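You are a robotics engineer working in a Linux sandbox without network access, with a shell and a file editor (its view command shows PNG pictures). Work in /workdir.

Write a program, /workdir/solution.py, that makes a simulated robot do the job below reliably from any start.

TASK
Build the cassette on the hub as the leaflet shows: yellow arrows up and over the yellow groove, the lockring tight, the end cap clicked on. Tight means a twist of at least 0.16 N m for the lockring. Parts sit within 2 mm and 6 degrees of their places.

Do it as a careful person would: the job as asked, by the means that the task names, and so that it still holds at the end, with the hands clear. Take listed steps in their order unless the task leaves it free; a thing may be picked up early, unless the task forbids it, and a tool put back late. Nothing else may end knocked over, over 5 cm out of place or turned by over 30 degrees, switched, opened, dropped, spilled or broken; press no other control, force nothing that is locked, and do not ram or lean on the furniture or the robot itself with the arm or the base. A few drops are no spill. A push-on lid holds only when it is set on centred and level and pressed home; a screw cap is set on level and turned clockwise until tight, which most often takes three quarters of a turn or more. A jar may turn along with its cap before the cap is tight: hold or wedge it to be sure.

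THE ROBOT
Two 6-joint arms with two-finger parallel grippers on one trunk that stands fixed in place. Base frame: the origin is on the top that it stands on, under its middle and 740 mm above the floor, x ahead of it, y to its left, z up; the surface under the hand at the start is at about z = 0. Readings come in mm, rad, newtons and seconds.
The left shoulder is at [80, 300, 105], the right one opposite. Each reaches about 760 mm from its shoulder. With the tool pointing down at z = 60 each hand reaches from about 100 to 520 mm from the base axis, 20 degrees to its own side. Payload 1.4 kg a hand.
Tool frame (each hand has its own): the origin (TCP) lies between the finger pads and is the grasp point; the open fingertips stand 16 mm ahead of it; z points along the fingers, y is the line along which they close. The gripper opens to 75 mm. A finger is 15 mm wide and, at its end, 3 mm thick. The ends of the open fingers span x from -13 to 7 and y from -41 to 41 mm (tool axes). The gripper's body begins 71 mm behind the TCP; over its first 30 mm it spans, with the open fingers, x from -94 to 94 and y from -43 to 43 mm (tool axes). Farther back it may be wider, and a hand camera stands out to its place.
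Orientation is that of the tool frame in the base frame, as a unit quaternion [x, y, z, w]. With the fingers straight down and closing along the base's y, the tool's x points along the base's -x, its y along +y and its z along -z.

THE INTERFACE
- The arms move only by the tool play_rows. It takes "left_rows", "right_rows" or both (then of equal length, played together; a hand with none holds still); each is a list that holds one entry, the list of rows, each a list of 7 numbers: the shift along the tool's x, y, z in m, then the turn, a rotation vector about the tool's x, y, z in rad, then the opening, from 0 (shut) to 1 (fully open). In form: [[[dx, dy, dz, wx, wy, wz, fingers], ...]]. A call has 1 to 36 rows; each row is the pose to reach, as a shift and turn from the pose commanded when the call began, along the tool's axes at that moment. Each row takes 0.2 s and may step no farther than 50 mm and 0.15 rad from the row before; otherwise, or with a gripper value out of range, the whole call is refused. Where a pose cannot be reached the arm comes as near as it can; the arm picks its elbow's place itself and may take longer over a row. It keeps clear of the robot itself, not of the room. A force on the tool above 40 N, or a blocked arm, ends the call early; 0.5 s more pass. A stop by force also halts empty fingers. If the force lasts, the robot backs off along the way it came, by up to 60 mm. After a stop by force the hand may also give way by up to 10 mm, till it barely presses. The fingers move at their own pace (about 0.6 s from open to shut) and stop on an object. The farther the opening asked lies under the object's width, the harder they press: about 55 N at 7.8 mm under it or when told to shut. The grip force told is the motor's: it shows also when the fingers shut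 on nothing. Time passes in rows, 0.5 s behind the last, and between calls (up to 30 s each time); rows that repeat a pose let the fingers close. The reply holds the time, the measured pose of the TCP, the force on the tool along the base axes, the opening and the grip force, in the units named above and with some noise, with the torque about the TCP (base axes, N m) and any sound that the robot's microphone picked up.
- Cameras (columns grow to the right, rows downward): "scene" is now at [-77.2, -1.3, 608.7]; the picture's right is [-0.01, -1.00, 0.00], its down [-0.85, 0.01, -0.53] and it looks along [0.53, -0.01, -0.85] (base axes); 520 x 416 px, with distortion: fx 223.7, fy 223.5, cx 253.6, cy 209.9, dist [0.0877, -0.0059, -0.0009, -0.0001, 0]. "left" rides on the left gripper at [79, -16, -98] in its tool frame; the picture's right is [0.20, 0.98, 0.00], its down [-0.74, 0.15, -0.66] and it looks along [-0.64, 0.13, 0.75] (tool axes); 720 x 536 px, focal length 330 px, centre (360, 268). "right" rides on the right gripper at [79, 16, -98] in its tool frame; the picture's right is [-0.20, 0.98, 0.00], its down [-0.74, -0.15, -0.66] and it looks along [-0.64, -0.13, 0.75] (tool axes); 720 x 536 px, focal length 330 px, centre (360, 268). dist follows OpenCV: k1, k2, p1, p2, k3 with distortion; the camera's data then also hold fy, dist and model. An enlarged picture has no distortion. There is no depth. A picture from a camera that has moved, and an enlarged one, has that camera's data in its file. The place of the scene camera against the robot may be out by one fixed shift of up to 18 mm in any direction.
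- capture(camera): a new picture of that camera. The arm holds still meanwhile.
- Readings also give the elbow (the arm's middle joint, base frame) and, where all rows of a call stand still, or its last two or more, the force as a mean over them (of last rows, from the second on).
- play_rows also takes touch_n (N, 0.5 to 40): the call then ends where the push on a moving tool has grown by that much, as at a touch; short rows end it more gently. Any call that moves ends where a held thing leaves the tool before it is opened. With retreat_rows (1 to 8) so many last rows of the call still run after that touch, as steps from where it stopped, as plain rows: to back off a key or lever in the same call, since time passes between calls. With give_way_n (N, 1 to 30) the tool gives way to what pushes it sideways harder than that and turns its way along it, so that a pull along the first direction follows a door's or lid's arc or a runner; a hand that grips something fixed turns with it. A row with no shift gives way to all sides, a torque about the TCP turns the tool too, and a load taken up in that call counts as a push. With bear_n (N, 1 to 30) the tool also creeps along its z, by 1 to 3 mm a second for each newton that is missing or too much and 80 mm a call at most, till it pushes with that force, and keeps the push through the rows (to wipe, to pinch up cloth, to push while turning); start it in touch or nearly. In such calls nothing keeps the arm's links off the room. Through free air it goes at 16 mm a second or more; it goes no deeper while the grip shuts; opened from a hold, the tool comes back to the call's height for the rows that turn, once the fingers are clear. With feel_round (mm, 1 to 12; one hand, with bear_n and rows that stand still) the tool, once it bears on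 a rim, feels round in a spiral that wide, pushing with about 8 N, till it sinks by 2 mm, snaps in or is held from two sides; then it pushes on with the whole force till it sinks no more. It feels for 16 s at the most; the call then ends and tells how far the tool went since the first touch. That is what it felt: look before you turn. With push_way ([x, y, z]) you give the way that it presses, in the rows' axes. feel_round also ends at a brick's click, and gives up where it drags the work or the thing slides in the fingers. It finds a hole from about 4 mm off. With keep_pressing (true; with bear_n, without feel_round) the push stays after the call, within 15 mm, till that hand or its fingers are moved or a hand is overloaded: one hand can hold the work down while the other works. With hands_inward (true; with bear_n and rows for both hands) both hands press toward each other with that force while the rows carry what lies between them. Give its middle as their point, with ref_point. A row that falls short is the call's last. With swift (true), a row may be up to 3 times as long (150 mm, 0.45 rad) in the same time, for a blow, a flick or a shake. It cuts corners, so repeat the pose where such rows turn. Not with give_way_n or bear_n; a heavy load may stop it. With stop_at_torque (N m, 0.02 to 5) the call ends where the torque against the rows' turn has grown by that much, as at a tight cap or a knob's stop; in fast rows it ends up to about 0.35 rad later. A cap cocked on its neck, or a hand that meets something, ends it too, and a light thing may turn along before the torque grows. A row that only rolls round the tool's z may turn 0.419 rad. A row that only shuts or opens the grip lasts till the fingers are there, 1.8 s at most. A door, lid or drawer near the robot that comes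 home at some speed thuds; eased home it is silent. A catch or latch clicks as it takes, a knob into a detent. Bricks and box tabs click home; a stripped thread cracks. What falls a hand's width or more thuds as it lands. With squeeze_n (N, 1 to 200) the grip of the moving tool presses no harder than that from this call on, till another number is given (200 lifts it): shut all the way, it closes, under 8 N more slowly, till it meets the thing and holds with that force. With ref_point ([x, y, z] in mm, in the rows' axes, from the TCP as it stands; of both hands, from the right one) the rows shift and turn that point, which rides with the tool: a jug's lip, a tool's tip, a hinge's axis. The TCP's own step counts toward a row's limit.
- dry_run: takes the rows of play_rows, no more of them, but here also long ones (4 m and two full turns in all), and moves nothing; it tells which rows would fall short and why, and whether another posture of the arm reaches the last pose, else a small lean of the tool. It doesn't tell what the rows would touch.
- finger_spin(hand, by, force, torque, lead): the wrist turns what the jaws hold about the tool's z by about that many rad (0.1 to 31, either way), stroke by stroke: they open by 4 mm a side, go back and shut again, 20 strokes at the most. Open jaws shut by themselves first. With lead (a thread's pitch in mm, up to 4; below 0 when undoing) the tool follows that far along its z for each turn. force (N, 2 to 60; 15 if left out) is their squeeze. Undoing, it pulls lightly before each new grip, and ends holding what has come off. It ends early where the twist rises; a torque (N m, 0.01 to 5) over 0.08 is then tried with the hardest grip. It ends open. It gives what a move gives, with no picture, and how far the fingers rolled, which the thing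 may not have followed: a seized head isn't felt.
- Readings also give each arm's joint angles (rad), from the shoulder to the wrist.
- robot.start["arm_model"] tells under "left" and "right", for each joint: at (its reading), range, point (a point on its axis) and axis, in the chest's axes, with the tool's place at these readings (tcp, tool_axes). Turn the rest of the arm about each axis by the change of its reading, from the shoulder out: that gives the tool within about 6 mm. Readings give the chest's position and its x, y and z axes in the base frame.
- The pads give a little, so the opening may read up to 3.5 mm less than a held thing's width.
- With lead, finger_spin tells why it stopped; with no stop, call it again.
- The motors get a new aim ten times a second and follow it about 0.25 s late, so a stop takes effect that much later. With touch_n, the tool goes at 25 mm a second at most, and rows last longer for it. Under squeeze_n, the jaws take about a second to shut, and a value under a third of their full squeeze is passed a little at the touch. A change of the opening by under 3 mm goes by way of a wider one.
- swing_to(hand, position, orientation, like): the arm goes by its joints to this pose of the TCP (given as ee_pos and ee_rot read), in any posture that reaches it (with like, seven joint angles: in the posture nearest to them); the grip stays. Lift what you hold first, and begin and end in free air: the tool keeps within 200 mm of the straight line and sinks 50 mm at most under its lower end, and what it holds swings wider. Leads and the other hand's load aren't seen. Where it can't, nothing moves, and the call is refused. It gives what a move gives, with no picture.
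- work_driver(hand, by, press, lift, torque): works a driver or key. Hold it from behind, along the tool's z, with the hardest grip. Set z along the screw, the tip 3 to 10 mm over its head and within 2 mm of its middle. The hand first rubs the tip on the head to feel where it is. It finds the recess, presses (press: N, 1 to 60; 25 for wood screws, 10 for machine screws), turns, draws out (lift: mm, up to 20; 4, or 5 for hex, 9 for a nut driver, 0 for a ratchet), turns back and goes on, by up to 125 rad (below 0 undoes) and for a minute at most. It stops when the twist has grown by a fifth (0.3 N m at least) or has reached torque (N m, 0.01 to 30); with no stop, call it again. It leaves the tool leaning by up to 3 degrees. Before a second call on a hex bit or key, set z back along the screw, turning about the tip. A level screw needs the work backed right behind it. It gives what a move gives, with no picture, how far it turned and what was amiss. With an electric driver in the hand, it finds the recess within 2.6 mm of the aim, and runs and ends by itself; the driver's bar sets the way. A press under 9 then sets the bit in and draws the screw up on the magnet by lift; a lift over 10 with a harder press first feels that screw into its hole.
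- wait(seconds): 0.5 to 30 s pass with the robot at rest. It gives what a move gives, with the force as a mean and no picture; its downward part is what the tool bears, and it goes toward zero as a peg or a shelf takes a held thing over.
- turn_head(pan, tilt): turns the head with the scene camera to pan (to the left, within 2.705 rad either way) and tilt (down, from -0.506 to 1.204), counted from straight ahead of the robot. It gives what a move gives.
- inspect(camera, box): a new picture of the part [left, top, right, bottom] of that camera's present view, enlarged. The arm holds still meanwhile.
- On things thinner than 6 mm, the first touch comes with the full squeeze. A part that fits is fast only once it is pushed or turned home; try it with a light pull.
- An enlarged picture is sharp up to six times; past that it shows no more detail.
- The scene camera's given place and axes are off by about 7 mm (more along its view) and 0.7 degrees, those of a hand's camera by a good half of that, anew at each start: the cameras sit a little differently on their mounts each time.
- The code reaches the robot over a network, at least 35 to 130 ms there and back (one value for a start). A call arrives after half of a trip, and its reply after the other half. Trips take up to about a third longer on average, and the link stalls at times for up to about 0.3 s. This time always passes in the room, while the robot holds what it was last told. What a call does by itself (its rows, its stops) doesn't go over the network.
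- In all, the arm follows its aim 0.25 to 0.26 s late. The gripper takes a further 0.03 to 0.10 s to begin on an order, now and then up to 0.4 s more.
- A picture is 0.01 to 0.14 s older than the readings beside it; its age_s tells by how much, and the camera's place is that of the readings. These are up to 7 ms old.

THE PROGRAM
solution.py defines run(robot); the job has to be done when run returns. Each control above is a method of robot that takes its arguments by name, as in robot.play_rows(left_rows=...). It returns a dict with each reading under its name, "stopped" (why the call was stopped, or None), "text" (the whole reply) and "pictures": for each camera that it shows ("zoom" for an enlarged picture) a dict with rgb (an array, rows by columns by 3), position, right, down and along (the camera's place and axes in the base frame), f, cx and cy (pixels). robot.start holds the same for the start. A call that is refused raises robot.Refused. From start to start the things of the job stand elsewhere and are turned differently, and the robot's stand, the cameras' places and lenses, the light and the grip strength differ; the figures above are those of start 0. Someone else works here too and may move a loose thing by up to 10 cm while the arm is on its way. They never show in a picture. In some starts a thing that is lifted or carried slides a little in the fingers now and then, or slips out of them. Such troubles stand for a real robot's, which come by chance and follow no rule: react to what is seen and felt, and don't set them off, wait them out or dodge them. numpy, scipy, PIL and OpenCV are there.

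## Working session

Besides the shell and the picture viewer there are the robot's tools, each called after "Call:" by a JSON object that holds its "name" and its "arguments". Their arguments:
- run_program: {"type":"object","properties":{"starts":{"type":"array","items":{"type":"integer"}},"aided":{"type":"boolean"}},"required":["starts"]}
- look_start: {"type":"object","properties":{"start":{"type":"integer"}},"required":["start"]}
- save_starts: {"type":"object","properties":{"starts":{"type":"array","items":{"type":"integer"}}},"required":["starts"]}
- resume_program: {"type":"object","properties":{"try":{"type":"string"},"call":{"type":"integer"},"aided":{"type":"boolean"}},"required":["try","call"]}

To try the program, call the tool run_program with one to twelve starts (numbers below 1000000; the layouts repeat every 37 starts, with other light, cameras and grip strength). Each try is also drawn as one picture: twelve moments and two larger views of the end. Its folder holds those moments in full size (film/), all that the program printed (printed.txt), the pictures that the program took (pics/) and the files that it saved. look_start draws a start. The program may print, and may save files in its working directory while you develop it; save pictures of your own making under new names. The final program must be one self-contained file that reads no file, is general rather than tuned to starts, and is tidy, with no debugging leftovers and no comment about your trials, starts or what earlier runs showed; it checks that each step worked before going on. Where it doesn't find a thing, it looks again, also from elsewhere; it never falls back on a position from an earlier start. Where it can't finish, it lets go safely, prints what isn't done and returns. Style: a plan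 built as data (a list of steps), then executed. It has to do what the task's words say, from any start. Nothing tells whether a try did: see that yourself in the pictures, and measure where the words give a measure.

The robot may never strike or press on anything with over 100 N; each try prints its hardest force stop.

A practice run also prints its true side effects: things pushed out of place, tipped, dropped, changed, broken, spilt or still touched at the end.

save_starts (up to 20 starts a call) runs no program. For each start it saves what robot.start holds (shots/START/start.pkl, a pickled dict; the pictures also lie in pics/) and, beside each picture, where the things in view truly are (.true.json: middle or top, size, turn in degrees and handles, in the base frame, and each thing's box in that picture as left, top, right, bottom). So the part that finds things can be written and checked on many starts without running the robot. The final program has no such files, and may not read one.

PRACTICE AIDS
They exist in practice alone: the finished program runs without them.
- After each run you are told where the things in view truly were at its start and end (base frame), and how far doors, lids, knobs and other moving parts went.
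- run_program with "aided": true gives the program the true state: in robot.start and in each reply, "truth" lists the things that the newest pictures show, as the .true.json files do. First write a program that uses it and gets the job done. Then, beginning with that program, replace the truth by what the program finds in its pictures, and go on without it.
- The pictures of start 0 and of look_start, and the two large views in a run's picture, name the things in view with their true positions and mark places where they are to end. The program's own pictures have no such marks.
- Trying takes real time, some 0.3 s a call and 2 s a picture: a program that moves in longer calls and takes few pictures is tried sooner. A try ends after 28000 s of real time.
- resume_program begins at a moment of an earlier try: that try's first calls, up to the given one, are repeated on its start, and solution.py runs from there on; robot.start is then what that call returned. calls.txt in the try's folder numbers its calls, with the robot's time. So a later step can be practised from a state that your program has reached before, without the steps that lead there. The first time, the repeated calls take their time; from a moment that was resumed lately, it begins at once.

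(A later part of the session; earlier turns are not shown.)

```bash
cd /workdir; cat src/d_vision.py
```

```text
# -------------------------------------------------------------------------------------- vision

def ramp(value, low, high):
    return np.clip((value - low) / (high - low), 0, 1).astype(np.float32)


def balance(rgb):
    """Gains that give the table's wood its usual colour, to take out a camera's colour cast."""
    pixels = cv2.blur(np.asarray(rgb), (5, 5)).reshape(-1, 3)[::7] + 4.0
    tint = -np.diff(np.log(pixels))
    warm = (tint.sum(1) > 0.42) & (pixels[:, 0] > 90)
    if warm.sum() < 100:
        return np.ones(3, np.float32)
    counts, *bins = np.histogram2d(*tint[warm].T, bins=40, range=[(-0.2, 1.0)] * 2)
    peak = np.unravel_index(cv2.GaussianBlur(counts, (0, 0), 1.5).argmax(), counts.shape)
    wood = warm & (norm(tint - [bins[0][peak[0]], bins[1][peak[1]]]) < 0.1)
    return ((200, 158, 100) / np.median(pixels[wood], 0)).astype(np.float32)


class Picture:
    """A picture without distortion, taken by the camera of a node."""

    WAYS = 6

    def __init__(self, data, camera):
        self.camera, self.rgb = camera, np.asarray(data["rgb"])
        self.focal, self.centre = float(data["f"]), np.array([data["cx"], data["cy"]], float)
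        self.size = np.array(self.rgb.shape[1::-1])
        self.tone = cv2.GaussianBlur(np.sqrt(self.rgb.astype(np.float32) + 4), (0, 0), 0.9)
        dx, dy = (cv2.Sobel(self.tone, cv2.CV_32F, *way, scale=1 / 8) for way in ((1, 0), (0, 1)))
        xx, xy, yy = (dx * dx).sum(2), (dx * dy).sum(2), (dy * dy).sum(2)
        self.grain = float(np.sqrt(np.percentile(xx[::4, ::4], 40))) + 0.015
        angles = np.arange(self.WAYS) * np.pi / self.WAYS
        across = [np.sqrt(np.abs(c * c * xx + 2 * c * s * xy + s * s * yy))
                  for c, s in zip(np.cos(angles).tolist(), np.sin(angles).tolist())]
        self.edges = []
        for k in range(self.WAYS):
            clear = np.maximum(across[k] - 1.5 * across[k - self.WAYS // 2] - 2 * self.grain, 0)
            self.edges.append(clear / (clear + 0.2))
        self.maps = {}

    def colour(self, name):
        if name not in self.maps:
            r, g, b = np.log(cv2.GaussianBlur(self.rgb * self.camera.gains, (0, 0), 0.8) + 8).transpose(2, 0, 1)
            self.maps[name] = {
                "red": lambda: ramp(r - np.maximum(g, b), 0.45, 0.8),
                "blue": lambda: ramp(b - r, 0.3, 0.55) * ramp(g - r, 0, 0.15),
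                "purple": lambda: ramp(np.minimum(r, b) - g, 0.15, 0.4),
                "yellow": lambda: np.maximum(ramp(g - b, 0.7, 1.0) * ramp(r - g, 0.75, 0.55),
                                             ramp(self.rgb[..., 1], 235, 245) * ramp(self.rgb[..., 2], 205, 190)),
                "grey": lambda: ramp(r - b, 0.4, 0.2) * ramp(g, 5.2, 4.9),
                "white": lambda: ramp(r - b, 0.45, 0.3) * ramp(g, 4.9, 5.15),
                "black": lambda: ramp(g, 4.9, 3.4),
            }[name]()
        return self.maps[name]

    def pixels(self, points):
        """Image places of points that are given in the camera's frame."""
        return points[..., :2] / np.maximum(points[..., 2:], 1) * self.focal + self.centre

    def project(self, points):
        return self.pixels(apply(inv(self.camera.pose()), points))

    def ground(self, pixels, z):
        """Where the lines of sight through pixels meet a level."""
        eye = self.camera.pose()
        ways = np.insert((pixels - self.centre) / self.focal, 2, 1, axis=-1) @ eye[:3, :3].T
        return eye[:3, 3] + ways * (z - eye[2, 3]) / np.minimum(ways[..., 2:], -1e-3)

    def way(self, normals):
        """Which of the edge maps holds edges with these normals."""
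        return np.round(np.arctan2(normals[..., 1], normals[..., 0]) / np.pi * self.WAYS).astype(int) % self.WAYS

    def inside(self, pixels, border=4):
        return ((pixels > border) & (pixels < self.size - border)).all(-1)

    def sample(self, image, pixels):
        at = np.clip(pixels, 0, self.size - 1).astype(int)
        return image[at[..., 1], at[..., 0]]

    def flow(self, view, points):
        """How the pixels of a thing's points move with a small motion of the thing."""
        seen = apply(view, points)
        depth = np.maximum(seen[:, 2], 1)[:, None, None]
        lens = np.concatenate([np.tile(np.eye(2), (len(seen), 1, 1)), -seen[:, :2, None] / depth], 2)
        shifts = self.focal / depth * lens @ view[:3, :3]
        return np.concatenate([shifts, np.cross(points[:, None], shifts)], 2)

    def match(self, pixels, normals, scale):
        """How far along its normal the likeliest edge lies from each pixel, and its weight."""
        steps = np.arange(-2.5 * scale - 2, 2.5 * scale + 2.01, 0.5)
        line = pixels[:, None] + steps[:, None] * normals[:, None] - 0.5
        tone = sum(cv2.remap(self.tone, (line + k * (normals[:, ::-1] * [-1, 1])[:, None]).astype(np.float32),
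                             None, cv2.INTER_LINEAR, borderMode=cv2.BORDER_REPLICATE) for k in (-1.5, 0, 1.5)) / 3
        slope = norm(tone[:, 2:] - tone[:, :-2])
        before, here, after = slope[:, :-2], slope[:, 1:-1], slope[:, 2:]
        places = steps[2:-2] + 0.25 * np.clip((before - after) / np.minimum(before - 2 * here + after, -1e-6), -2, 2)
        strength = np.where((here > before) & (here >= after), np.maximum(here - 2 * self.grain, 0), 0)
        best = np.arange(len(pixels)), (strength * np.exp(-0.5 * (places / scale) ** 2)).argmax(1)
        miss, strength = places[best], strength[best]
        return miss, strength / (strength + 0.15) / (1 + (miss / scale) ** 2) ** 2


class Thing(Node):
    """Something with a shape. A sprocket is unread until its arrow has been seen."""

    def __init__(self, belief, name, shape, parent, value, sigma):
        super().__init__(belief, parent, value, sigma)
        self.name, self.shape, self.lost, self.unread = name, shape, False, bool(shape.teeth)

    def turn_over(self, sigma):
        """Supposes that a sprocket lies the other way up."""
        self.put(self.parent, self.value @ shift(0, 0, 2 * self.shape.height - SHEET) @ rx(180), sigma)


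class Sight:
    """The visible edges of one thing in one picture."""

    def __init__(self, picture, thing, hidden):
        self.picture, self.thing = picture, thing
        self.slip = np.zeros(6)
        view, pose = self.view(), thing.pose()
        eye = picture.camera.pose()[:3, 3]
        edge_on = bool(thing.shape.teeth) * ramp(abs(unit(inv(view)[:3, 3])[2]), 0.28, 0.14)
        self.slack = thing.shape.slack + edge_on * spread((3, 3, 0), (0, 0, 6))

        def visible(points):
            seen = apply(view, points)
            return picture.inside(picture.pixels(seen)) & (seen[:, 2] > 20) & ~hidden(apply(pose, points), eye, thing)

        points, tangents, outward = thing.shape.outline(inv(view)[:3, 3])
        keep = visible(points)
        self.points = points[keep]
        shifts = picture.flow(view, self.points)[..., :3]
        normals = unit(np.einsum("nij,nj->ni", shifts, tangents[keep]))[:, ::-1] * [1, -1]
        self.normals = normals * np.sign(np.einsum("ni,nij,nj->n", normals, shifts, outward[keep]) + 1e-9)[:, None]
        self.spots = [(colour, spots[visible(spots)], wanted) for colour, spots, wanted in thing.shape.spots]

    def view(self):
        return inv(self.picture.camera.pose()) @ self.thing.pose() @ frame(self.slip[:3], self.slip[3:])

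    def evidence(self, scale):
        """Normal equations for the thing's pose against the camera. Edges may all look a little
        too wide, and each picture may be off as a whole by its slack, most of all from a sprocket's edge."""
        view = self.view()
        miss, weight = self.picture.match(self.picture.pixels(apply(view, self.points)), self.normals, scale)
        self.quality = float(weight.mean())
        law = np.c_[np.einsum("ni,nij->nj", self.normals, self.picture.flow(view, self.points)), np.ones(len(miss))]
        weight = weight / scale ** 2
        H, b = law.T @ (law * weight[:, None]), law.T @ (weight * miss)
        share = H[:6, 6] / (H[6, 6] + 1 / 0.4 ** 2)
        H, b = H[:6, :6] - np.outer(share, H[6, :6]), b[:6] - share * b[6]
        damp = np.linalg.inv(np.eye(6) + H * self.slack ** 2)
        return damp @ H, damp @ (b + H @ self.slip)


def search(belief, sights, random):
    """Looks for the best match of edges and colours among all likely errors, coarse to fine."""
    laws = np.vstack([sight.thing.against(sight.picture.camera) for sight in sights])
    values, vectors = np.linalg.eigh(laws @ belief.cover @ laws.T)
    kept = values > 1e-12
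    root, lift = vectors[:, kept] * np.sqrt(values[kept]), belief.cover @ laws.T @ (vectors[:, kept] / np.sqrt(values[kept]))
    groups, across = [], []
    for k, sight in enumerate(sights):
        picture, view = sight.picture, sight.view()
        some = random.permutation(len(sight.points))[:150]
        normals = sight.normals[some]
        ways = picture.way(normals)
        sets = [(way, sight.points[some][ways == way], 1.0) for way in range(picture.WAYS)]
        for key, points, sign in sets + [(colour, spots, 1.0 if wanted else -1.0) for colour, spots, wanted in sight.spots]:
            if len(points):
                flow = picture.flow(view, points) @ root[6 * k:6 * k + 6]
                groups.append((picture, key, picture.pixels(apply(view, points)), flow, sign))
        across.append(np.einsum("ni,nij->nj", normals, picture.flow(view, sight.points[some]) @ root[6 * k:6 * k + 6]))
    across = np.vstack(across)
    _, reach, axes = np.linalg.svd(across / np.sqrt(len(across)), full_matrices=False)
    if reach[0] < 1.5:
        return np.zeros(len(lift))
    axes, reach = axes[reach > 0.4], reach[reach > 0.4]
    groups = [(*group[:3], (group[3] @ axes.T).astype(np.float32), group[4]) for group in groups]
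    tries = random.normal(size=(3000, len(reach))) * random.uniform(0.5, 1.6, (3000, 1))
    for scale in np.geomspace(max(reach[0] / 2.5, 2), 1.5, max(2, round(np.log2(reach[0])))):
        maps, width = {}, (2 * round(scale / 2) + 1,) * 2
        for picture, key, *_ in groups:
            if (picture, key) not in maps:
                image = picture.colour(key) if isinstance(key, str) else cv2.dilate(picture.edges[key], np.ones(width))
                maps[picture, key] = cv2.blur(cv2.blur(image, width), width)
        for _ in range(3):
            score = -0.5 * norm(tries) ** 2
            for picture, key, pixels, flow, sign in groups:
                moved = pixels + (tries.astype(np.float32) @ flow.reshape(-1, len(reach)).T).reshape(len(tries), -1, 2)
                score += 0.7 * sign * picture.sample(maps[picture, key], moved).sum(1)
            best = tries[np.argsort(-score)[:40]]
            jitter = random.normal(size=(760, len(reach))) * np.minimum(0.6, scale / reach) * random.uniform(0.2, 1, (760, 1))
            tries = np.vstack([best, np.tile(best, (19, 1)) + jitter])
    return lift @ axes.T @ best[0]


def refine(belief, pictures, things, hidden, random):
    """Corrects the belief with what the pictures show of the things. Returns for each thing the
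    share of its edges that were found."""
    def sights():
        found = [Sight(picture, thing, hidden) for picture in pictures for thing in things]
        return [sight for sight in found if len(sight.points) >= 12]

    seen = sights()
    if not seen:
        return {thing: 0.0 for thing in things}
    total = search(belief, seen, random)
    belief.nudge(total)
    seen, same = sights() or seen, np.eye(len(total))
    laws = [sight.thing.against(sight.picture.camera) for sight in seen]
    for scale in (3.0, 3.0, 2.2, 2.2, 1.6, 1.3, 1.3, 1.3):
        equations = [sight.evidence(scale) for sight in seen]
        H = sum(law.T @ part @ law for law, (part, _) in zip(laws, equations))
        b = sum(law.T @ part for law, (_, part) in zip(laws, equations))
        cover = np.linalg.solve(same + belief.cover @ H, belief.cover)
        step = cover @ (b + H @ total) - total
        for sight, law, (H, b) in zip(seen, laws, equations):
            sight.slip = sight.slack ** 2 * (b - H @ law @ step)
        belief.nudge(step)
        total = total + step
    belief.cover = (cover + cover.T) / 2
    return {thing: max([sight.quality for sight in seen if sight.thing is thing], default=0.0) for thing in things}


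class Tracing:
    """The edges in a picture that no known thing accounts for, near a point. Sprockets and spacers
    that lie anyhow are matched against them."""

    def __init__(self, picture, point, covered, sights, floor):
        self.picture, self.maps, self.floor = picture, {}, floor
        self.zoom = picture.focal / norm(point - picture.camera.pose()[:3, 3])
        self.edges = [edges * ~covered for edges in picture.edges]
        for sight in sights:
            for pixel, normal in zip(picture.pixels(apply(sight.view(), sight.points)), sight.normals):
                ends = [tuple(map(int, pixel + k * self.zoom * normal[::-1] * [-1, 1])) for k in (-2, 2)]
                for way in picture.way(normal) + np.arange(-1, 2):
                    cv2.line(self.edges[way % picture.WAYS], *ends, 0, round(2 + self.zoom))

    def plausible(self, shape, poses):
        """Whether poses show the part's face and let it rest on the bench or on something low."""
        normals, middles = poses[..., :3, 2], poses[..., :3, 3]
        facing = np.abs((normals * unit(self.picture.camera.pose()[:3, 3] - middles)).sum(-1))
        lowest = middles[..., 2] - shape.radius * norm(normals[..., :2]) - self.floor
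        return (facing > 0.45) & (lowest > -8) & (lowest < 40)

    def rate(self, line, poses, mm):
        """How well a line in the plane of each pose lies on edges, give or take some mm."""
        picture, (points, normals) = self.picture, line
        if mm not in self.maps:
            near, wide = ((2 * round(width / 2) + 1,) * 2 for width in (max(mm * self.zoom, 2), (3 * mm + 6) * self.zoom))
            maps = [cv2.blur(cv2.dilate(edges, np.ones(near)), near) for edges in self.edges]
            self.maps[mm] = np.array([image - 0.6 * cv2.blur(image, wide) for image in maps])
        pixels = picture.project(apply(poses, level(points, 0)))
        along = picture.project(apply(poses, level(points + normals[:, ::-1] * [-1, 1], 0))) - pixels
        at = np.clip(pixels, 0, picture.size - 1).astype(int)
        return (self.maps[mm][picture.way(along[..., ::-1] * [1, -1]), at[..., 1], at[..., 0]] * picture.inside(pixels)).mean(-1)


def trace(tracing, shape, seed, random):
    """The score and the pose of the best match of a sprocket or a spacer near a seed pose."""
    rim = shape.walls[0][:2] if shape.teeth else circle(shape.radius, 40)
    some = random.permutation(len(rim[0]))[:70]
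    line = [np.vstack([outer[some], inner]) for outer, inner in zip(rim, circle(BORE, 30))]
    best = np.array([seed @ shift(0, 0, shape.height), shift(*seed[:3, 3])] * 15)
    sight = unit(tracing.picture.camera.pose()[:3, 3] - seed[:3, 3])
    for mm, amount in ((4, 1), (4, 0.7), (2.5, 0.5), (2.5, 0.35), (1.2, 0.2), (1.2, 0.12), (1.2, 0.07)):
        tries = np.tile(best, (20, 1, 1))
        noise = amount * random.uniform(0.2, 1, (len(tries), 1)) * random.normal(size=(len(tries), 7))
        tries[:, :3, 3] += 3 * noise[:, :3] + 25 * noise[:, 6:] * sight
        tries[:, :3, :3] = tries[:, :3, :3] @ Rotation.from_rotvec(0.35 * noise[:, 3:6]).as_matrix()
        tries = np.vstack([best, tries])
        scores = tracing.rate(line, tries, mm) * tracing.plausible(shape, tries) - 0.06 * norm(tries[:, 2, :2])
        best = tries[np.argsort(-scores)[:30]]
    return scores.max(), best[0] @ shift(0, 0, -shape.height)
```

```bash
cd /workdir; cat src/e_arm.py src/f_cell.py
```

```text
# ---------------------------------------------------------------------------------------- arms

FULL_OPENING, SLIT, CAMERA_BALL = 75.0, 8.0, 18.5
STIFFNESS = np.array([80.0, 80.0, 80.0, 10.0, 10.0, 10.0])
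LINK_BALLS = np.array(
    [(0, 0, 0, 35, 50), (0, 20, 0, 105, 48), (1, 0, 0, 264, 48), (2, 245, 0, 60, 42), (3, 30, 0, 25, 36),
     (3, 74, 0, 50, 38), (4, 0, 0, 0, 36), (4, 30, 0, 0, 32), (6, -44, 0, -112, 31)]
    + [(1, 0, 0, z, 38) for z in (55, 105, 155, 205)] + [(2, x, 0, 58, 36) for x in (15, 60, 105, 150, 195)]
    + [(6, x, y, -82, 19) for x in (-14, -44, -74) for y in (-25, 0, 25)])
FINGER_BALLS = np.array(
    [(1, 1.5, 13, 3), (-4, 1.5, 13, 3), (0, 2, 6, 4), (-8, 2, 6, 4), (-1, 3, -4, 5), (-15, 3, -4, 5), (-3, 6, -17, 7),
     (-22, 6, -17, 7), (-6, 9, -35, 10), (-32, 9, -35, 10), (-10, 14, -56, 14), (-48, 14, -56, 14)])


def pose_of(position, quaternion):
    return frame(position, Rotation.from_quat(quaternion).as_rotvec())


def camera_pose(data):
    T = frame(data["position"])
    T[:3, :3] = Rotation.from_matrix(np.c_[data["right"], data["down"], data["along"]]).as_matrix()
    return T


class Camera(Node):
    def __init__(self, belief, name, parent, value, sigma, data):
        super().__init__(belief, parent, value, sigma)
        self.name, self.gains = name, balance(data["rgb"])
        self.focal, self.centre = float(data["f"]), np.array([data["cx"], data["cy"]], float)
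        self.size = np.array(np.shape(data["rgb"])[1::-1])
        self.barrel = float(data["dist"][0]) if "dist" in data else 0.0

    def shows(self, point):
        seen = apply(inv(self.pose()), point)
        return seen[2] > 40 and (np.abs(seen[:2]) / seen[2] * self.focal < self.size / 2 - 25).all()

    def box(self, point, radius):
        """The part of the view that shows a ball."""
        seen = apply(inv(self.pose()), point)
        way = seen[:2] / max(seen[2], 1)
        half = np.clip(self.focal * radius / max(seen[2], 1) * np.sqrt(1 + way @ way) / self.size[1], 1 / 12, 0.5) * self.size
        middle = np.clip(self.centre + self.focal * way * (1 + self.barrel * (way @ way)), half, self.size - half)
        return [float(edge) for edge in (*(middle - half), *(middle + half))]


class Arm:
    """One arm. Goals are true poses; the commands lead them by what the soft joints lag."""

    def __init__(self, cell, name, side):
        self.cell, self.name, self.side = cell, name, side
        start = cell.robot.start
        read = pose_of(start[name + "_ee_pos"], start[name + "_ee_rot"])
        self.tool = Joints(cell.belief, side, inverse(side, read)[0])
        data = start["pictures"][name]
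        self.camera = Camera(cell.belief, name, self.tool, inv(read) @ camera_pose(data), spread((2.5, 2.5, 5), 0.35), data)
        self.fingers = Thing(cell.belief, name + " fingers", FingerShape(), self.tool, np.eye(4), spread(0, 0))
        self.aim, self.aim_known, self.held, self.hold = self.tool.q, False, None, None
        self.note(start, True)
        self.opening = min(self.width, FULL_OPENING)

    def note(self, reply, moved):
        read = pose_of(reply[self.name + "_ee_pos"], reply[self.name + "_ee_rot"])
        change = offset(forward(self.side, self.tool.q), read)
        if moved or norm(change[:3]) > 0.3 or norm(change[3:]) > 0.004:
            self.tool.moved_to(inverse(self.side, read)[0])
        self.width, self.grip = reply[self.name + "_width"], reply[self.name + "_gripper_force"]
        self.force, self.torque = (np.array(reply[self.name + key]) for key in ("_contact_force", "_wrist_torque"))

    def pose(self):
        return self.tool.pose()

    def solve(self, poses):
        """True joint angles for tool poses, and the room that the motors keep to their limits."""
        q, room = inverse(self.side, poses)
        read = q - (self.tool.true() - self.tool.q)
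        return q, np.minimum(room + 0.04, np.minimum(read - LOW, HIGH - read).min(-1))

    def balls(self, q, width=None, loaded=True):
        """Centres and radii of balls that stand for the arm and what it holds."""
        width = self.width if width is None else width
        x, y, z = self.camera.value[:3, 3]
        extra = [(x, y, z, CAMERA_BALL), (x - 30, y, z - 5, 8), (x - 55, y, z - 10, 8)]
        extra += [(x, sense * (y + width / 2), z, radius) for x, y, z, radius in FINGER_BALLS for sense in (-1, 1)]
        if self.held and loaded:
            shape = self.held.shape
            rim = apply(self.held.value, level(circle(shape.radius - 2, 12)[0], shape.height / 2))
            extra += [(*point, max(2, shape.height / 2)) for point in rim]
        balls = np.vstack([LINK_BALLS, np.c_[np.full(len(extra), 6), extra]])
        frames = links(self.side, q)[..., balls[:, 0].astype(int), :3, :]
        return (frames[..., :3] @ balls[:, 1:4, None])[..., 0] + frames[..., 3], balls[:, 4], balls[:, 0]

    def hand_balls(self, width):
        """The balls of the empty hand, in the tool's frame."""
        centres, radii, link = self.balls(self.tool.q, width, False)
        return apply(inv(forward(self.side, self.tool.q)), centres[link == 6]), radii[link == 6]

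    def hides(self, points, eye, q=None):
        """Which points the arm hides from an eye."""
        q = self.tool.true() if q is None else q
        tool, (centres, radii, _) = inv(forward(self.side, q)), self.balls(q)
        bulky = (radii > 30) | (radii == CAMERA_BALL) & (norm(centres - eye) > 5)
        hidden = behind_balls(points, eye, centres[bulky], radii[bulky])
        points, eye, gap = apply(tool, points), apply(tool, eye), self.width / 2
        for sense in (-1, 1):
            finger = np.array([(0, -sense, 0, 0.3 - gap), (1, 0, 0, 6.5), (0, 0, 1, 17.5), (0, 0, -1, 72),
                               (-1, 0, 0.78, 20.5), (0, sense, 0.42, gap + 9.5)])
            hidden |= behind_planes(points, eye, finger)
        return hidden | behind_planes(points, eye, box((-90, -gap - 38, -92), (7, gap + 38, -58)))

    def call(self, control, **arguments):
        reply = getattr(self.cell.robot, control)(**arguments)
        for arm in self.cell.arms:
            arm.note(reply, arm is self)
        self.cell.sounds += [line for line in reply["text"].splitlines() if line.startswith("heard")]
        return reply

    def resume(self):
        """Makes the commanded pose known again by commanding one."""
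        q = np.clip(self.tool.q, LOW + 0.01, HIGH - 0.01)
        T = forward(self.side, q)
        self.call("swing_to", hand=self.name, position=T[:3, 3].tolist(), like=np.insert(q, 2, 0).tolist(),
                  orientation=Rotation.from_matrix(T[:3, :3]).as_quat().tolist())
        self.aim, self.aim_known = q, True

    def play(self, aims, opening=None, **options):
        """Commands a list of joint angles, one a row. Returns the last reply."""
        if not self.aim_known:
            self.resume()
        self.opening = self.opening if opening is None else float(np.clip(opening, 0, FULL_OPENING))
        aims = np.vstack([self.aim, np.clip(aims, LOW + 0.004, HIGH - 0.004)])
        aims = np.vstack([np.linspace(a, b, 2 + int(self.rows_needed(a, b, 47, 0.145)))[1:] for a, b in zip(aims, aims[1:])])
        for first in range(0, len(aims), 36):
            begin = forward(self.side, self.aim)
            rows = [[*(offset(begin, T) * np.repeat([0.001, 1], 3)).tolist(), self.opening / FULL_OPENING]
                    for T in forward(self.side, aims[first:first + 36])]
            reply = self.call("play_rows", **{self.name + "_rows": [rows]}, **options)
            self.aim = aims[first:first + 36][-1]
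            if reply["stopped"] or "out of reach" in reply["text"]:
                self.aim, self.aim_known = self.tool.q, "now the measured" in reply["text"]
                break
        for arm in self.cell.arms:
            if arm.held and f"({arm.name} hand): the held thing left" in reply["text"]:
                part, arm.held = arm.held, None
                part.attach(self.cell.table, spread(0, 0))
                raise Missing(part)
        return reply

    def rows_needed(self, start, end, mm, rad):
        T = forward(self.side, np.linspace(start, end, 11))
        steps = inv(T[:-1]) @ T[1:]
        return 10 * max(norm(steps[:, :3, 3]).max() / mm, Rotation.from_matrix(steps[:, :3, :3]).magnitude().max() / rad)

    def ramp(self, start, end, step):
        """Joint angles for rows from one posture to another, eased at both ends."""
        count = max(self.rows_needed(start, end, step, 0.135), np.abs(end - start).max() / 0.2)
        speeds = np.r_[0.4, np.ones(int(np.ceil(count))), 0.5, 0.2] if count > 1 else np.ones(1)
        return start + (end - start) * (np.cumsum(speeds) / speeds.sum())[:, None]

    def follow(self, postures, opening=None):
        """Goes through true postures in free air."""
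        stops = [self.aim] + [self.tool.reading_for(q) for q in postures]
        reply = self.play(np.vstack([self.ramp(a, b, 42) for a, b in zip(stops, stops[1:])]), opening)
        return self.aim_known and not reply["stopped"]

    def travel(self, goal, opening=None, ignore=()):
        """Goes to a posture or a tool pose on a way that is clear."""
        q = goal if goal.ndim == 1 else inverse(self.side, goal)[0]
        width = max(self.width, 0 if opening is None else opening)
        for _ in range(3):
            if self.follow(self.cell.route(self, q, width, ignore), opening):
                return
        raise Trouble(f"the {self.name} arm was stopped on its way")

    def aims_for(self, poses, gain=1.0):
        """Commands for true poses near the present one, keeping the present lead."""
        q, room = self.solve(np.array(poses))
        if room.min() < -0.01:
            raise Trouble(f"the {self.name} arm does not reach far enough")
        return self.aim + gain * (np.array([self.tool.reading_for(one) for one in q]) - self.tool.q)

    def glide(self, goal, step=10.0, opening=None, **options):
        """Moves the tool on a straight line."""
        here = self.pose()
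        way = offset(here, goal)
        count = int(max(1, np.ceil(norm(way[:3]) / step), np.ceil(norm(way[3:]) / 0.1)))
        return self.play(self.aims_for([between(here, goal, (k + 1) / count) for k in range(count)]), opening, **options)

    def lean(self, forces, point, q=None):
        """By how much the commands must lead the soft joints to push a point with these forces."""
        motions = joint_motions(self.side, links(self.side, self.tool.true() if q is None else q))
        levers = (motions[:3] + np.cross(motions[3:].T, point).T) / 1000
        return np.asarray(forces) @ levers / STIFFNESS

    def settle(self, goal, mm=0.5, degrees=0.5, point=np.eye(4), tries=6):
        """Corrects the command until a frame that rides with the tool has come to its goal, or
        until the joints lag so far that something must be in the way."""
        for _ in range(tries):
            miss = offset(self.pose() @ point, goal)
            if norm(miss[:3]) < mm and np.degrees(norm(miss[3:])) < degrees or np.abs(self.aim - self.tool.q).max() > 0.06:
                return
            self.play(self.aims_for([goal @ inv(point)], 0.65))

    def fingers_to(self, opening, **options):
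        return self.play([self.aim] * 2, opening, **options)


# ---------------------------------------------------------------------------------- work place

JOINT_COSTS = np.array([2, 2, 1.5, 1, 0.7, 0.4])


def block_distance(points, blocks):
    """Distance from points to the nearest of some blocks."""
    beyond = np.abs(points[:, None] - blocks[:, :3]) - blocks[:, 3:6]
    flat = np.hypot(beyond[..., 0].clip(0), beyond[..., 1].clip(0)) + beyond[..., :2].max(-1).clip(None, 0) - blocks[:, 6]
    return (np.hypot(flat.clip(0), beyond[..., 2].clip(0)) + np.maximum(flat, beyond[..., 2]).clip(None, 0)).min(1)


class Cell:
    """The robot, the things around it and what is believed about them."""

    def __init__(self, robot):
        self.robot, self.belief, self.random = robot, Belief(), np.random.default_rng(1)
        self.right, self.left = self.arms = Arm(self, "right", 1), Arm(self, "left", -1)
        data = robot.start["pictures"]["scene"]
        self.head = Node(self.belief, None, camera_pose(data), spread(0, 0))
        self.scene = Camera(self.belief, "scene", self.head, np.eye(4), spread((7, 7, 11), 0.6), data)
        self.table = Node(self.belief, None, np.eye(4), spread((0, 0, 2), (0.05, 0.05, 0)))
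        self.things, self.sounds = [], []
        self.add("head post", post_shape(), self.table, np.eye(4), spread(0, 0))

    def add(self, name, shape, parent, value, sigma):
        self.things.append(Thing(self.belief, name, shape, parent, value, sigma))
        return self.things[-1]

    def other(self, arm):
        return self.left if arm is self.right else self.right

    # ---- seeing

    def hidden(self, points, eye, thing):
        hidden = np.zeros(len(points), bool)
        if not isinstance(thing.shape, FingerShape) and len(points):
            for arm in self.arms:
                hidden |= arm.hides(points, eye)
            for cover in self.things:
                local = inv(cover.pose())
                if cover is not thing and cover.shape.rings and not cover.lost:
                    hidden |= behind_rings(apply(local, points), apply(local, eye), cover.shape.rings)
                if cover is not thing and cover.shape.screen is not None:
                    hidden |= behind_planes(apply(local, points), apply(local, eye), cover.shape.screen)
        return hidden

    def picture(self, camera, point=None, radius=None):
        """A picture of the whole view, or of a ball around a point."""
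        box = [0, 0, *map(int, camera.size)] if point is None else camera.box(point, radius)
        data = self.robot.inspect(camera=camera.name, box=box)["pictures"]["zoom"]
        if camera is self.scene:
            self.head.value = camera_pose(data)
        return Picture(data, camera)

    def fit(self, pictures, things, least=None):
        """Corrects the belief by pictures, unless one of the things in least matches worse than
        its value there. Returns whether it did."""
        kept = self.belief.keep()
        self.quality = refine(self.belief, pictures, things, self.hidden, self.random)
        if any(self.quality[thing] < value for thing, value in (least or {}).items()):
            self.belief.restore(kept)
            return False
        return True

    def covered(self, picture, height=0.0, screens=()):
        """A mask of the places in a picture where an arm or one of some screens hides a level."""
        (columns, rows), eye = picture.size // 6, picture.camera.pose()[:3, 3]
        points = picture.ground(grid(np.arange(columns), np.arange(rows)) * 6 + 3, height)
        mask = np.any([arm.hides(points, eye) for arm in self.arms] + [
            behind_planes(apply(inv(thing.pose()), points), apply(inv(thing.pose()), eye), thing.shape.screen) for thing in screens], 0)
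        return cv2.resize(cv2.dilate(np.uint8(mask.reshape(columns, rows).T), np.ones((3, 3))), tuple(map(int, picture.size))) > 0

    def scan(self, picture, shape, poses, covered=False):
        """How well the colours of a shape show in a picture, for each of many poses (0 to 1)."""
        scores = []
        for colour, spots, wanted in shape.spots:
            pixels = picture.project(apply(poses, spots))
            shown = picture.sample(np.where(covered, 0.5, cv2.blur(picture.colour(colour), (5, 5))), pixels)
            scores.append(((shown if wanted else 1 - shown) * picture.inside(pixels)).mean(-1))
        return np.prod(scores, 0)

    def viewpoint(self, arm, point, distance, way, play=20.0, avoid=(), radius=20.0):
        """A posture from which the hand's camera sees a point and a radius around it past the shut
        fingers, from about a distance and a direction. The other arm may be in the postures in avoid."""
        count, random, way, other = 16000, self.random, unit(np.asarray(way, float)), self.other(arm)
        ways = unit(way + random.normal(size=(count, 3)) * random.uniform(0.05, 0.9, (count, 1)))
        ranges = distance * (0.85 + 1.3 * random.random(count) ** 2)
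        eyes = np.tile(np.eye(4), (count, 1, 1))
        across = unit(np.cross(ways, random.normal(size=(count, 3))))
        eyes[:, :3] = np.stack([across, np.cross(across, ways), -ways, point + ways * ranges[:, None]], -1)
        aside, below = random.uniform(-25, 25, count), random.uniform(17, 28, count)
        q, room = arm.solve(eyes @ rx(-below) @ ry(aside) @ inv(arm.camera.value))
        cost = (np.degrees(np.arccos(np.clip(ways @ way, -1, 1))) / play + 3 * np.abs(np.log(ranges / distance))
                + 0.25 * norm(q - arm.tool.true()) + np.abs(aside) / 60 + 2 * (0.3 - room).clip(0))
        others, able = list(avoid) or [other.tool.true()], np.flatnonzero((room > 0.08) & (ways[:, 2] > 0.25))
        hidden = np.mean([other.hides(eyes[able, :3, 3], spot, posture) for posture in others
                          for spot in point + level(circle(radius, 6)[0], 0)], 0)
        cost = cost[able] + 8 * hidden
        best, order = (np.inf, None), np.argsort(cost)
        for some in np.array_split(order, 1 + len(order) // 100):
            if not len(some) or cost[some[0]] > best[0]:
                break
            gaps = self.clearance(arm, q[able[some]], SLIT, others=others)
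            total = np.where(gaps > 14, cost[some] + 0.25 * (28 - gaps).clip(0), np.inf)
            if total.min() < best[0]:
                best = total.min(), q[able[some[total.argmin()]]]
        if best[1] is None:
            raise Trouble(f"the {arm.name} camera finds no free view")
        return best[1]

    # ---- keeping clear

    def clearance(self, arm, postures, width=None, ignore=(), others=None):
        """The least distance of an arm from the table, the things, its own base and the other arm.
        That one may be in any of the postures in others; with none, it makes way as far as it can."""
        centres, radii, link = arm.balls(postures, width, arm.held not in ignore)
        moving = link > 0
        base = norm(centres[:, link > 3, None] - centres[:, None, link < 2]) - radii[link > 3, None] - radii[link < 2]
        centres, radii = centres[:, moving], radii[moving]
        gaps = centres[..., 2] - self.table.pose()[2, 3] + (0 if self.table not in ignore else 1e3)
        other = self.other(arm)
        for thing in self.things:
            if thing.shape.bulk and thing not in ignore and not thing.lost and thing is not arm.held and thing is not other.held:
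                blocks, local = np.array(thing.shape.bulk), apply(inv(thing.pose()), centres)
                reach = (np.abs(blocks[:, :3]) + blocks[:, 3:6] + blocks[:, 6:] * [1, 1, 0]).max(0)
                near = (np.abs(local) < reach + 45 + radii[:, None]).all(-1)
                gaps[near] = np.minimum(gaps[near], block_distance(local[near], blocks))
        gaps = np.minimum((gaps - radii).min(1), base.min((1, 2)) + 11)
        shoulder = np.array([(70, -300 * other.side, 125)]), np.array([62])
        for theirs, sizes, *_ in [other.balls(q) for q in ([other.tool.true()] if others is None else others)] or [shoulder]:
            gaps = np.minimum(gaps, (distances(centres, theirs) - radii[:, None] - sizes).min((1, 2)))
        return np.minimum(gaps, 45)

    def route(self, arm, goal, width, ignore=()):
        """Postures that lead to a goal with room to spare. Random trees grow from both ends until
        they meet; the room asked for shrinks the longer that takes."""
        ends = np.array([arm.tool.true(), goal])
        end_gaps, end_poses = self.clearance(arm, ends, width, ignore), forward(arm.side, ends)

        def reach(start, end):
            """How far the straight way is free, and whether all of it is."""
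            q = np.linspace(start, end, 3 + int(norm((end - start) * JOINT_COSTS) * 14))
            away = norm(forward(arm.side, q)[:, None, :3, 3] - end_poses[:, :3, 3])
            free = self.clearance(arm, q, width, ignore) >= np.minimum((end_gaps - 2 + 0.006 * margin * away).min(1), margin)
            return (end, True) if free.all() else (q[max(0, free.argmin() - 2)], False)

        def grow(tree, target):
            way = tree[norm((np.array([way[-1] for way in tree]) - target) * JOINT_COSTS).argmin()]
            q, arrived = reach(way[-1], target)
            tree.append(way + [q])
            return arrived

        exits, room = arm.solve(np.array([shift(0, 0, up) @ T @ shift(0, 0, -back) for up, back in ((50, 0), (0, 50), (60, 40), (110, 0))
                                          for T in end_poses]))
        hints = np.vstack([ends[::-1], np.where(room[:, None] > 0.05, exits, np.tile(ends, (4, 1))),
                           [np.r_[q[0], folded, q[4:]] for folded in ((-0.3, 1.4, 0.9), (-0.9, 2.0, 0.8)) for q in ends]])
        trees = [[ends[0]]], [[ends[1]]]
        for k, margin in enumerate(np.geomspace(1, 0.002, 1500) * 22 + 8):
            target = hints[k] if k < len(hints) else (
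                self.random.dirichlet([1.6 / len(hints)] * len(hints)) @ hints + self.random.normal(size=6) * min(0.1 + k / 500, 0.5))
            target = target if k < len(hints) else np.clip(target, np.maximum(LOW + 0.12, [-9, -9, 0.6, -9, -9, -9]), HIGH - 0.12)
            grow(trees[k % 2], target)
            if grow(trees[1 - k % 2], trees[k % 2][-1][-1]):
                way = np.array(trees[0][-1] + trees[1][-1][-2::-1])
                stops, way = [ends[0]], np.linspace(way[:-1], way[1:], 4, axis=1)[:, 1:].reshape(-1, 6)
                while len(way):
                    far = next((n for n in range(len(way) - 1, 0, -1) if reach(stops[-1], way[n])[1]), 0)
                    stops, way = stops + [way[far]], way[far + 1:]
                return stops[1:]
        raise Trouble(f"the {arm.name} arm finds no free way")
```

```bash
cd /workdir; cat src/g_survey.py src/h_grips.py
```

```text
# -------------------------------------------------------------------------------------- survey

PARKED = np.array([-1.9, 0.15, 1.35, 0.85, 1.57, 0])
RESTING = np.array([-0.6, -0.7, 1.8, 1.1, 1.57, 0])
ON_TRAY = {"14": ((-24, 35), 148), "13": ((-96, 105), 171), "12": ((-24, -105), 194), "11": ((-96, -35), 217)}
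SPACER_POSTS = [(-24, 105), (48, 105), (-96, 35), (-24, -35), (48, -35), (-96, -105), (48, -105)]


class Survey(Cell):
    """Finds the fixtures and calibrates the arms on them."""

    def __init__(self, robot):
        super().__init__(robot)
        self.stand, self.tray = self.fixture("hub", stand_shape()), self.fixture("tray", tray_shape())
        self.rack, self.leaflet = self.fixture("rack", rack_shape()), self.fixture("leaflet", leaflet_shape(), LEAN - 90)
        self.hub = self.add("freehub", freehub_shape(), self.stand, shift(0, 0, TOP), spread(0.3, (0.05, 0.05, 0.3)))
        self.fixtures, self.parts = [self.stand, self.hub, self.tray, self.rack], {}
        self.add("feet of the posts", post_feet_shape(), self.tray, np.eye(4), spread(0, 0))
        self.add("next work places", neighbours_shape(), self.stand, np.eye(4), spread(0, 0))
        self.expect_parts()

    def fixture(self, name, shape, tilt=0.0):
        return self.add(name, shape, Node(self.belief, self.table, np.eye(4), spread(0, 0)), ry(tilt), spread(0, 0))

    def expect_parts(self):
        """Expects the sprockets and the spacers in their holders; the other parts may lie anywhere."""
        for teeth, (x, y) in SLOTS.items():
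            shape = sprocket_shape(teeth)
            place = shift(x + SHEET / 2, y, 8.2 + shape.radius) @ ry(-90)
            self.parts[str(teeth)] = self.add(f"{teeth}-tooth sprocket", shape, self.rack, place, spread((0.5, 1, 0.7), (0.3, 1, 2)))
        lying = spread((0.7, 0.7, 0.1), (0.1, 0.1, 3))
        for key, (post, yaw) in ON_TRAY.items():
            shape = sprocket_shape(int(key), SPACER if int(key) < 13 else 0)
            self.parts[key] = self.add(f"{key}-tooth sprocket", shape, self.tray, shift(*post, 24) @ rz(yaw), lying)
        for k, post in enumerate(SPACER_POSTS, 1):
            self.parts[f"s{k}"] = self.add(f"spacer {k}", spacer_shape(), self.tray, shift(*post, 24), lying * [1, 1, 1, 1, 1, 0])
        for key, shape in (("lockring", lockring_shape()), ("end cap", cap_shape())):
            self.parts[key] = self.add(key, shape, None, np.eye(4), spread(0, 0))
            self.parts[key].lost = True

    def open_view(self):
        """Lifts both hands, calibrates their cameras on the fingers and turns the arms aside."""
        for arm in self.arms:
            raised = np.r_[arm.tool.q[0], -0.35, 1.35, 1.15, 1.57, 0]
            if not arm.follow([np.r_[arm.tool.q[0], -0.2, arm.tool.q[2:]], raised], FULL_OPENING):
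                raise Trouble(f"the {arm.name} arm cannot be raised")
            for stop in (np.r_[PARKED[0], raised[1:]], PARKED):
                tips = apply(arm.pose(), (0, 0, -8))
                self.fit([self.picture(arm.camera, tips, 42)], [arm.fingers], {arm.fingers: 0.5})
                if not arm.follow([stop]):
                    raise Trouble(f"the {arm.name} arm cannot be turned aside")
            if arm.camera.doubt(arm.tool)[2] > 1.5:
                raise Trouble(f"the {arm.name} camera does not see its fingers")

    def locate(self, picture, thing, middle, reach, step, yaws):
        """Searches a picture for a fixture, around a place and up to some mm from it."""
        places = grid(*(np.arange(-far, far + 1, step) for far in reach), yaws)
        poses = shifts(*(middle + places[:, :2]).T, 0) @ rz(places[:, 2])
        covered = self.covered(picture)
        scores = np.concatenate([self.scan(picture, thing.shape, part @ thing.value, covered)
                                 for part in np.array_split(poses, 1 + len(poses) // 4000)])
        best = (scores * np.exp(-0.15 * norm(places[:, :2] / reach) ** 2)).argmax()
        thing.parent.put(self.table, poses[best], spread((16, 16, 0.15), (0, 0, 4)))
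        return scores[best] > 0.12

    def turn_head(self, pan, tilt):
        self.robot.turn_head(pan=float(pan), tilt=float(tilt))
        return self.picture(self.scene)

    def locate_beside(self, picture, thing):
        """Searches for a fixture that stands beside or behind the hub."""
        side, reach = {self.tray: ((0, -220), 60), self.rack: ((0, 220), 60), self.leaflet: ((170, 0), 140)}[thing]
        return self.locate(picture, thing, self.stand.pose()[:2, 3] + side, (reach, reach), reach / 15, np.arange(-15, 16, 3))

    def find_fixtures(self):
        if not any(self.locate(self.turn_head(pan, 0.95), self.stand, (330, -150), (280, 700), 6, [0]) for pan in (0, -0.7, 0.7)):
            raise Trouble("the hub is not in sight")
        x, y = self.stand.pose()[:2, 3]
        self.turn_head(np.arctan2(y, x + 60), np.arctan2(560, np.hypot(x + 100, y)))
        views = {self.rack: (0, 170, 20, 230), self.tray: (0, -170, 20, 260), self.leaflet: (230, 0, 130, 350)}
        pictures = {thing: self.picture(self.scene, (x + dx, y + dy, z), radius) for thing, (dx, dy, z, radius) in views.items()}
        for thing, picture in pictures.items():
            if not self.locate_beside(picture, thing):
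                raise Trouble(f"the {thing.name} is not in sight")
        for thing, picture in pictures.items():
            if not self.fit([picture], [self.stand, self.hub, thing], {thing: 0.4}):
                self.fit([picture], [self.stand, self.hub])

    def calibrate(self):
        """Looks at the fixtures with each hand from several sides."""
        for arm, plate in zip(self.arms, (self.tray, self.rack)):
            views = [(self.stand, 260, (-0.4, -0.4, 1)), (plate, 260, (-0.5, 0.1, 1)), (self.hub, 190, (-0.1, -0.7, 1)),
                     (self.hub, 190, (-0.6, 0.1, 1)), (plate, 330, (-0.8, 0.3, 1)), (self.stand, 300, (-0.8, 0, 1))]
            seen = []
            for thing, distance, way in views:
                point = apply(thing.pose(), (0, 0, 70 if thing is self.stand else 0))
                try:
                    arm.travel(self.viewpoint(arm, point, distance, np.multiply(way, (1, arm.side, 1))), SLIT)
                except Trouble:
                    continue
                picture = self.picture(arm.camera)
                if self.fit([picture], self.fixtures, {thing: 0.35}) or (
                        thing is plate and self.locate_beside(picture, plate) and self.fit([picture], self.fixtures, {plate: 0.35})):
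                    seen.append(thing)
                if thing is self.hub:
                    self.fit([self.picture(arm.camera, apply(thing.pose(), (0, 0, -15)), 40)], [self.hub, self.stand], {thing: 0.35})
                if len(seen) > 3 and plate in seen:
                    break
            if len(seen) < 2 or plate not in seen:
                raise Trouble(f"the {arm.name} camera does not make out the fixtures")
            arm.travel(RESTING)


# --------------------------------------------------------------------------------------- grips

PAD, SMALL = 11.5, 31
FINGER_CORNERS = np.array([(4, 16), (5.1, 3), (-7, 16), (-27, -10)])


class Grips:
    """Ways to hold a part: poses of the tool in the part's frame, with their costs. A pinch holds
    the two faces, the other grips hold edges. The fingers reach over the part by entry, give or take
    the play. Grips of the same style differ only by a turn about the part's axis."""

    def __init__(self, kind, poses, costs, styles, entry, width, play=np.inf):
        self.kind, self.poses, self.costs, self.styles = kind, poses, costs, styles
        self.entry, self.width, self.play, self.pinch = entry, width, play, kind == "pinch"
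        self.opening = min(FULL_OPENING, width + (20 if self.pinch else 13))
        self.squeeze = {"pinch": 200, "rim": 25, "edge": 25, "twist": 45}[kind]

    def __getitem__(self, k):
        return Grips(self.kind, self.poses[k], self.costs[k], self.styles[k], self.entry, self.width, self.play)

    def like(self, poses):
        """Grips of the same kind at other poses."""
        return Grips(self.kind, poses, np.zeros(len(poses)), np.zeros(len(poses)), self.entry, self.width, self.play)

    def backed_off(self, mm):
        """The tool on its way to the grip, with the finger tips some mm short of the part."""
        return self.poses @ shift(0, 0, -self.entry - mm)

    def sides(self):
        """The directions in which the hand stands from the part's axis, in degrees."""
        body = self.poses @ [0, 0, -60, 1]
        return np.degrees(np.arctan2(body[..., 1], body[..., 0]))


def pinch_grips(shape):
    """Grips on the faces, pointing at the bore or a little aside of it."""
    turn, aside, roll = grid(np.arange(-180, 180, 5), [-30, -15, 0, 15, 30], [-90, 90]).T
    reach = np.clip(shape.radius - 14, 21.5, 25) if shape.radius > SMALL else 13
    tips = shifts(reach + 5 * np.abs(np.sin(np.radians(aside))), 0, shape.height - SHEET / 2)
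    poses = rz(turn) @ tips @ rz(aside) @ ry(-90) @ rz(roll) @ shift(1.5, 0, -16)
    return Grips("pinch", poses, np.abs(aside) * 3 / (shape.teeth or 11) ** 2, aside + roll * 10, shape.radius - reach, SHEET)


def rim_grips(shape, depths, leans, kind="rim"):
    """Grips across the part from above, with the fingers reaching below its top by one of the
    depths; the first depth is the best. On a sprocket the pads meet two teeth."""
    turns, odd = np.arange(0, 360, 10.0), shape.teeth % 2
    if shape.teeth:
        count = shape.teeth * (1 + odd)
        turns = 360 / count * (np.arange(count) + odd / 2) + 90
    turn, lean, depth = grid(turns, leans, depths).T
    drop = (polar(1, lean) @ (FINGER_CORNERS - (-0.8, PAD))[:, ::-1].T).max(1)
    pads = shifts(2.2 * odd * np.sign(np.sin(np.radians((turn + 90) * shape.teeth))), 0, shape.height - depth + drop)
    poses = rz(turn) @ pads @ ry(-lean) @ DOWN @ shift(0.8, 0, -PAD)
    costs = np.sqrt(np.abs(lean - 27) + 4) / 12 - 1 / 6 + 0.3 * (depth != depths[0])
    return Grips(kind, poses, costs, lean + depth / 100, max(depths) + 1, 2 * shape.radius, max(depths) ** 2 / 25)


def edge_grips(shape):
    """Grips for a sprocket or a spacer that lies flat: one finger tip in the bore, the other one
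    outside, between two teeth. The poses end a little above the part."""
    count, outer = shape.teeth or 24, shape.radius - 1.5 * bool(shape.teeth)
    tooth, side, lean = grid(np.arange(count) + 0.5, (-1, 1), (-40, -20, 0, 20, 40)).T
    tips = rz(360 / count * tooth - 90 * side) @ shifts(0, side * (outer + 16.6) / 2, shape.height + 2 + np.abs(lean) / 40)
    poses = tips @ ry(-lean) @ DOWN @ shifts(1.5 - 3.7 * np.sign(lean), 0, -16)
    return Grips("edge", poses, np.abs(lean) / 80, lean + side, 0, outer - 16.6)


def placing_grips(shape):
    """The grips with which a part can be set on the hub."""
    if shape.colour:
        return rim_grips(shape, (8,) if shape.entry else (6, 4.5), (-30, -15, 0, 10, 20, 27, 34, 42, 50, 62, 75, 90))
    if shape.radius > SMALL:
        return pinch_grips(shape)
    return rim_grips(shape, (5 if shape.height > 3 else 6,), (20, 27, 34, 42, 50))


def underside_grips(shape):
    """Grips for a part that lies upside down or on its side."""
    grips = rim_grips(shape, (8 if shape.entry else 10.5,), (-30, -15, 0, 15, 27, 42, 60, 75, 90))
    grips.poses = shift(0, 0, shape.height) @ rx(180) @ grips.poses
    return grips
```

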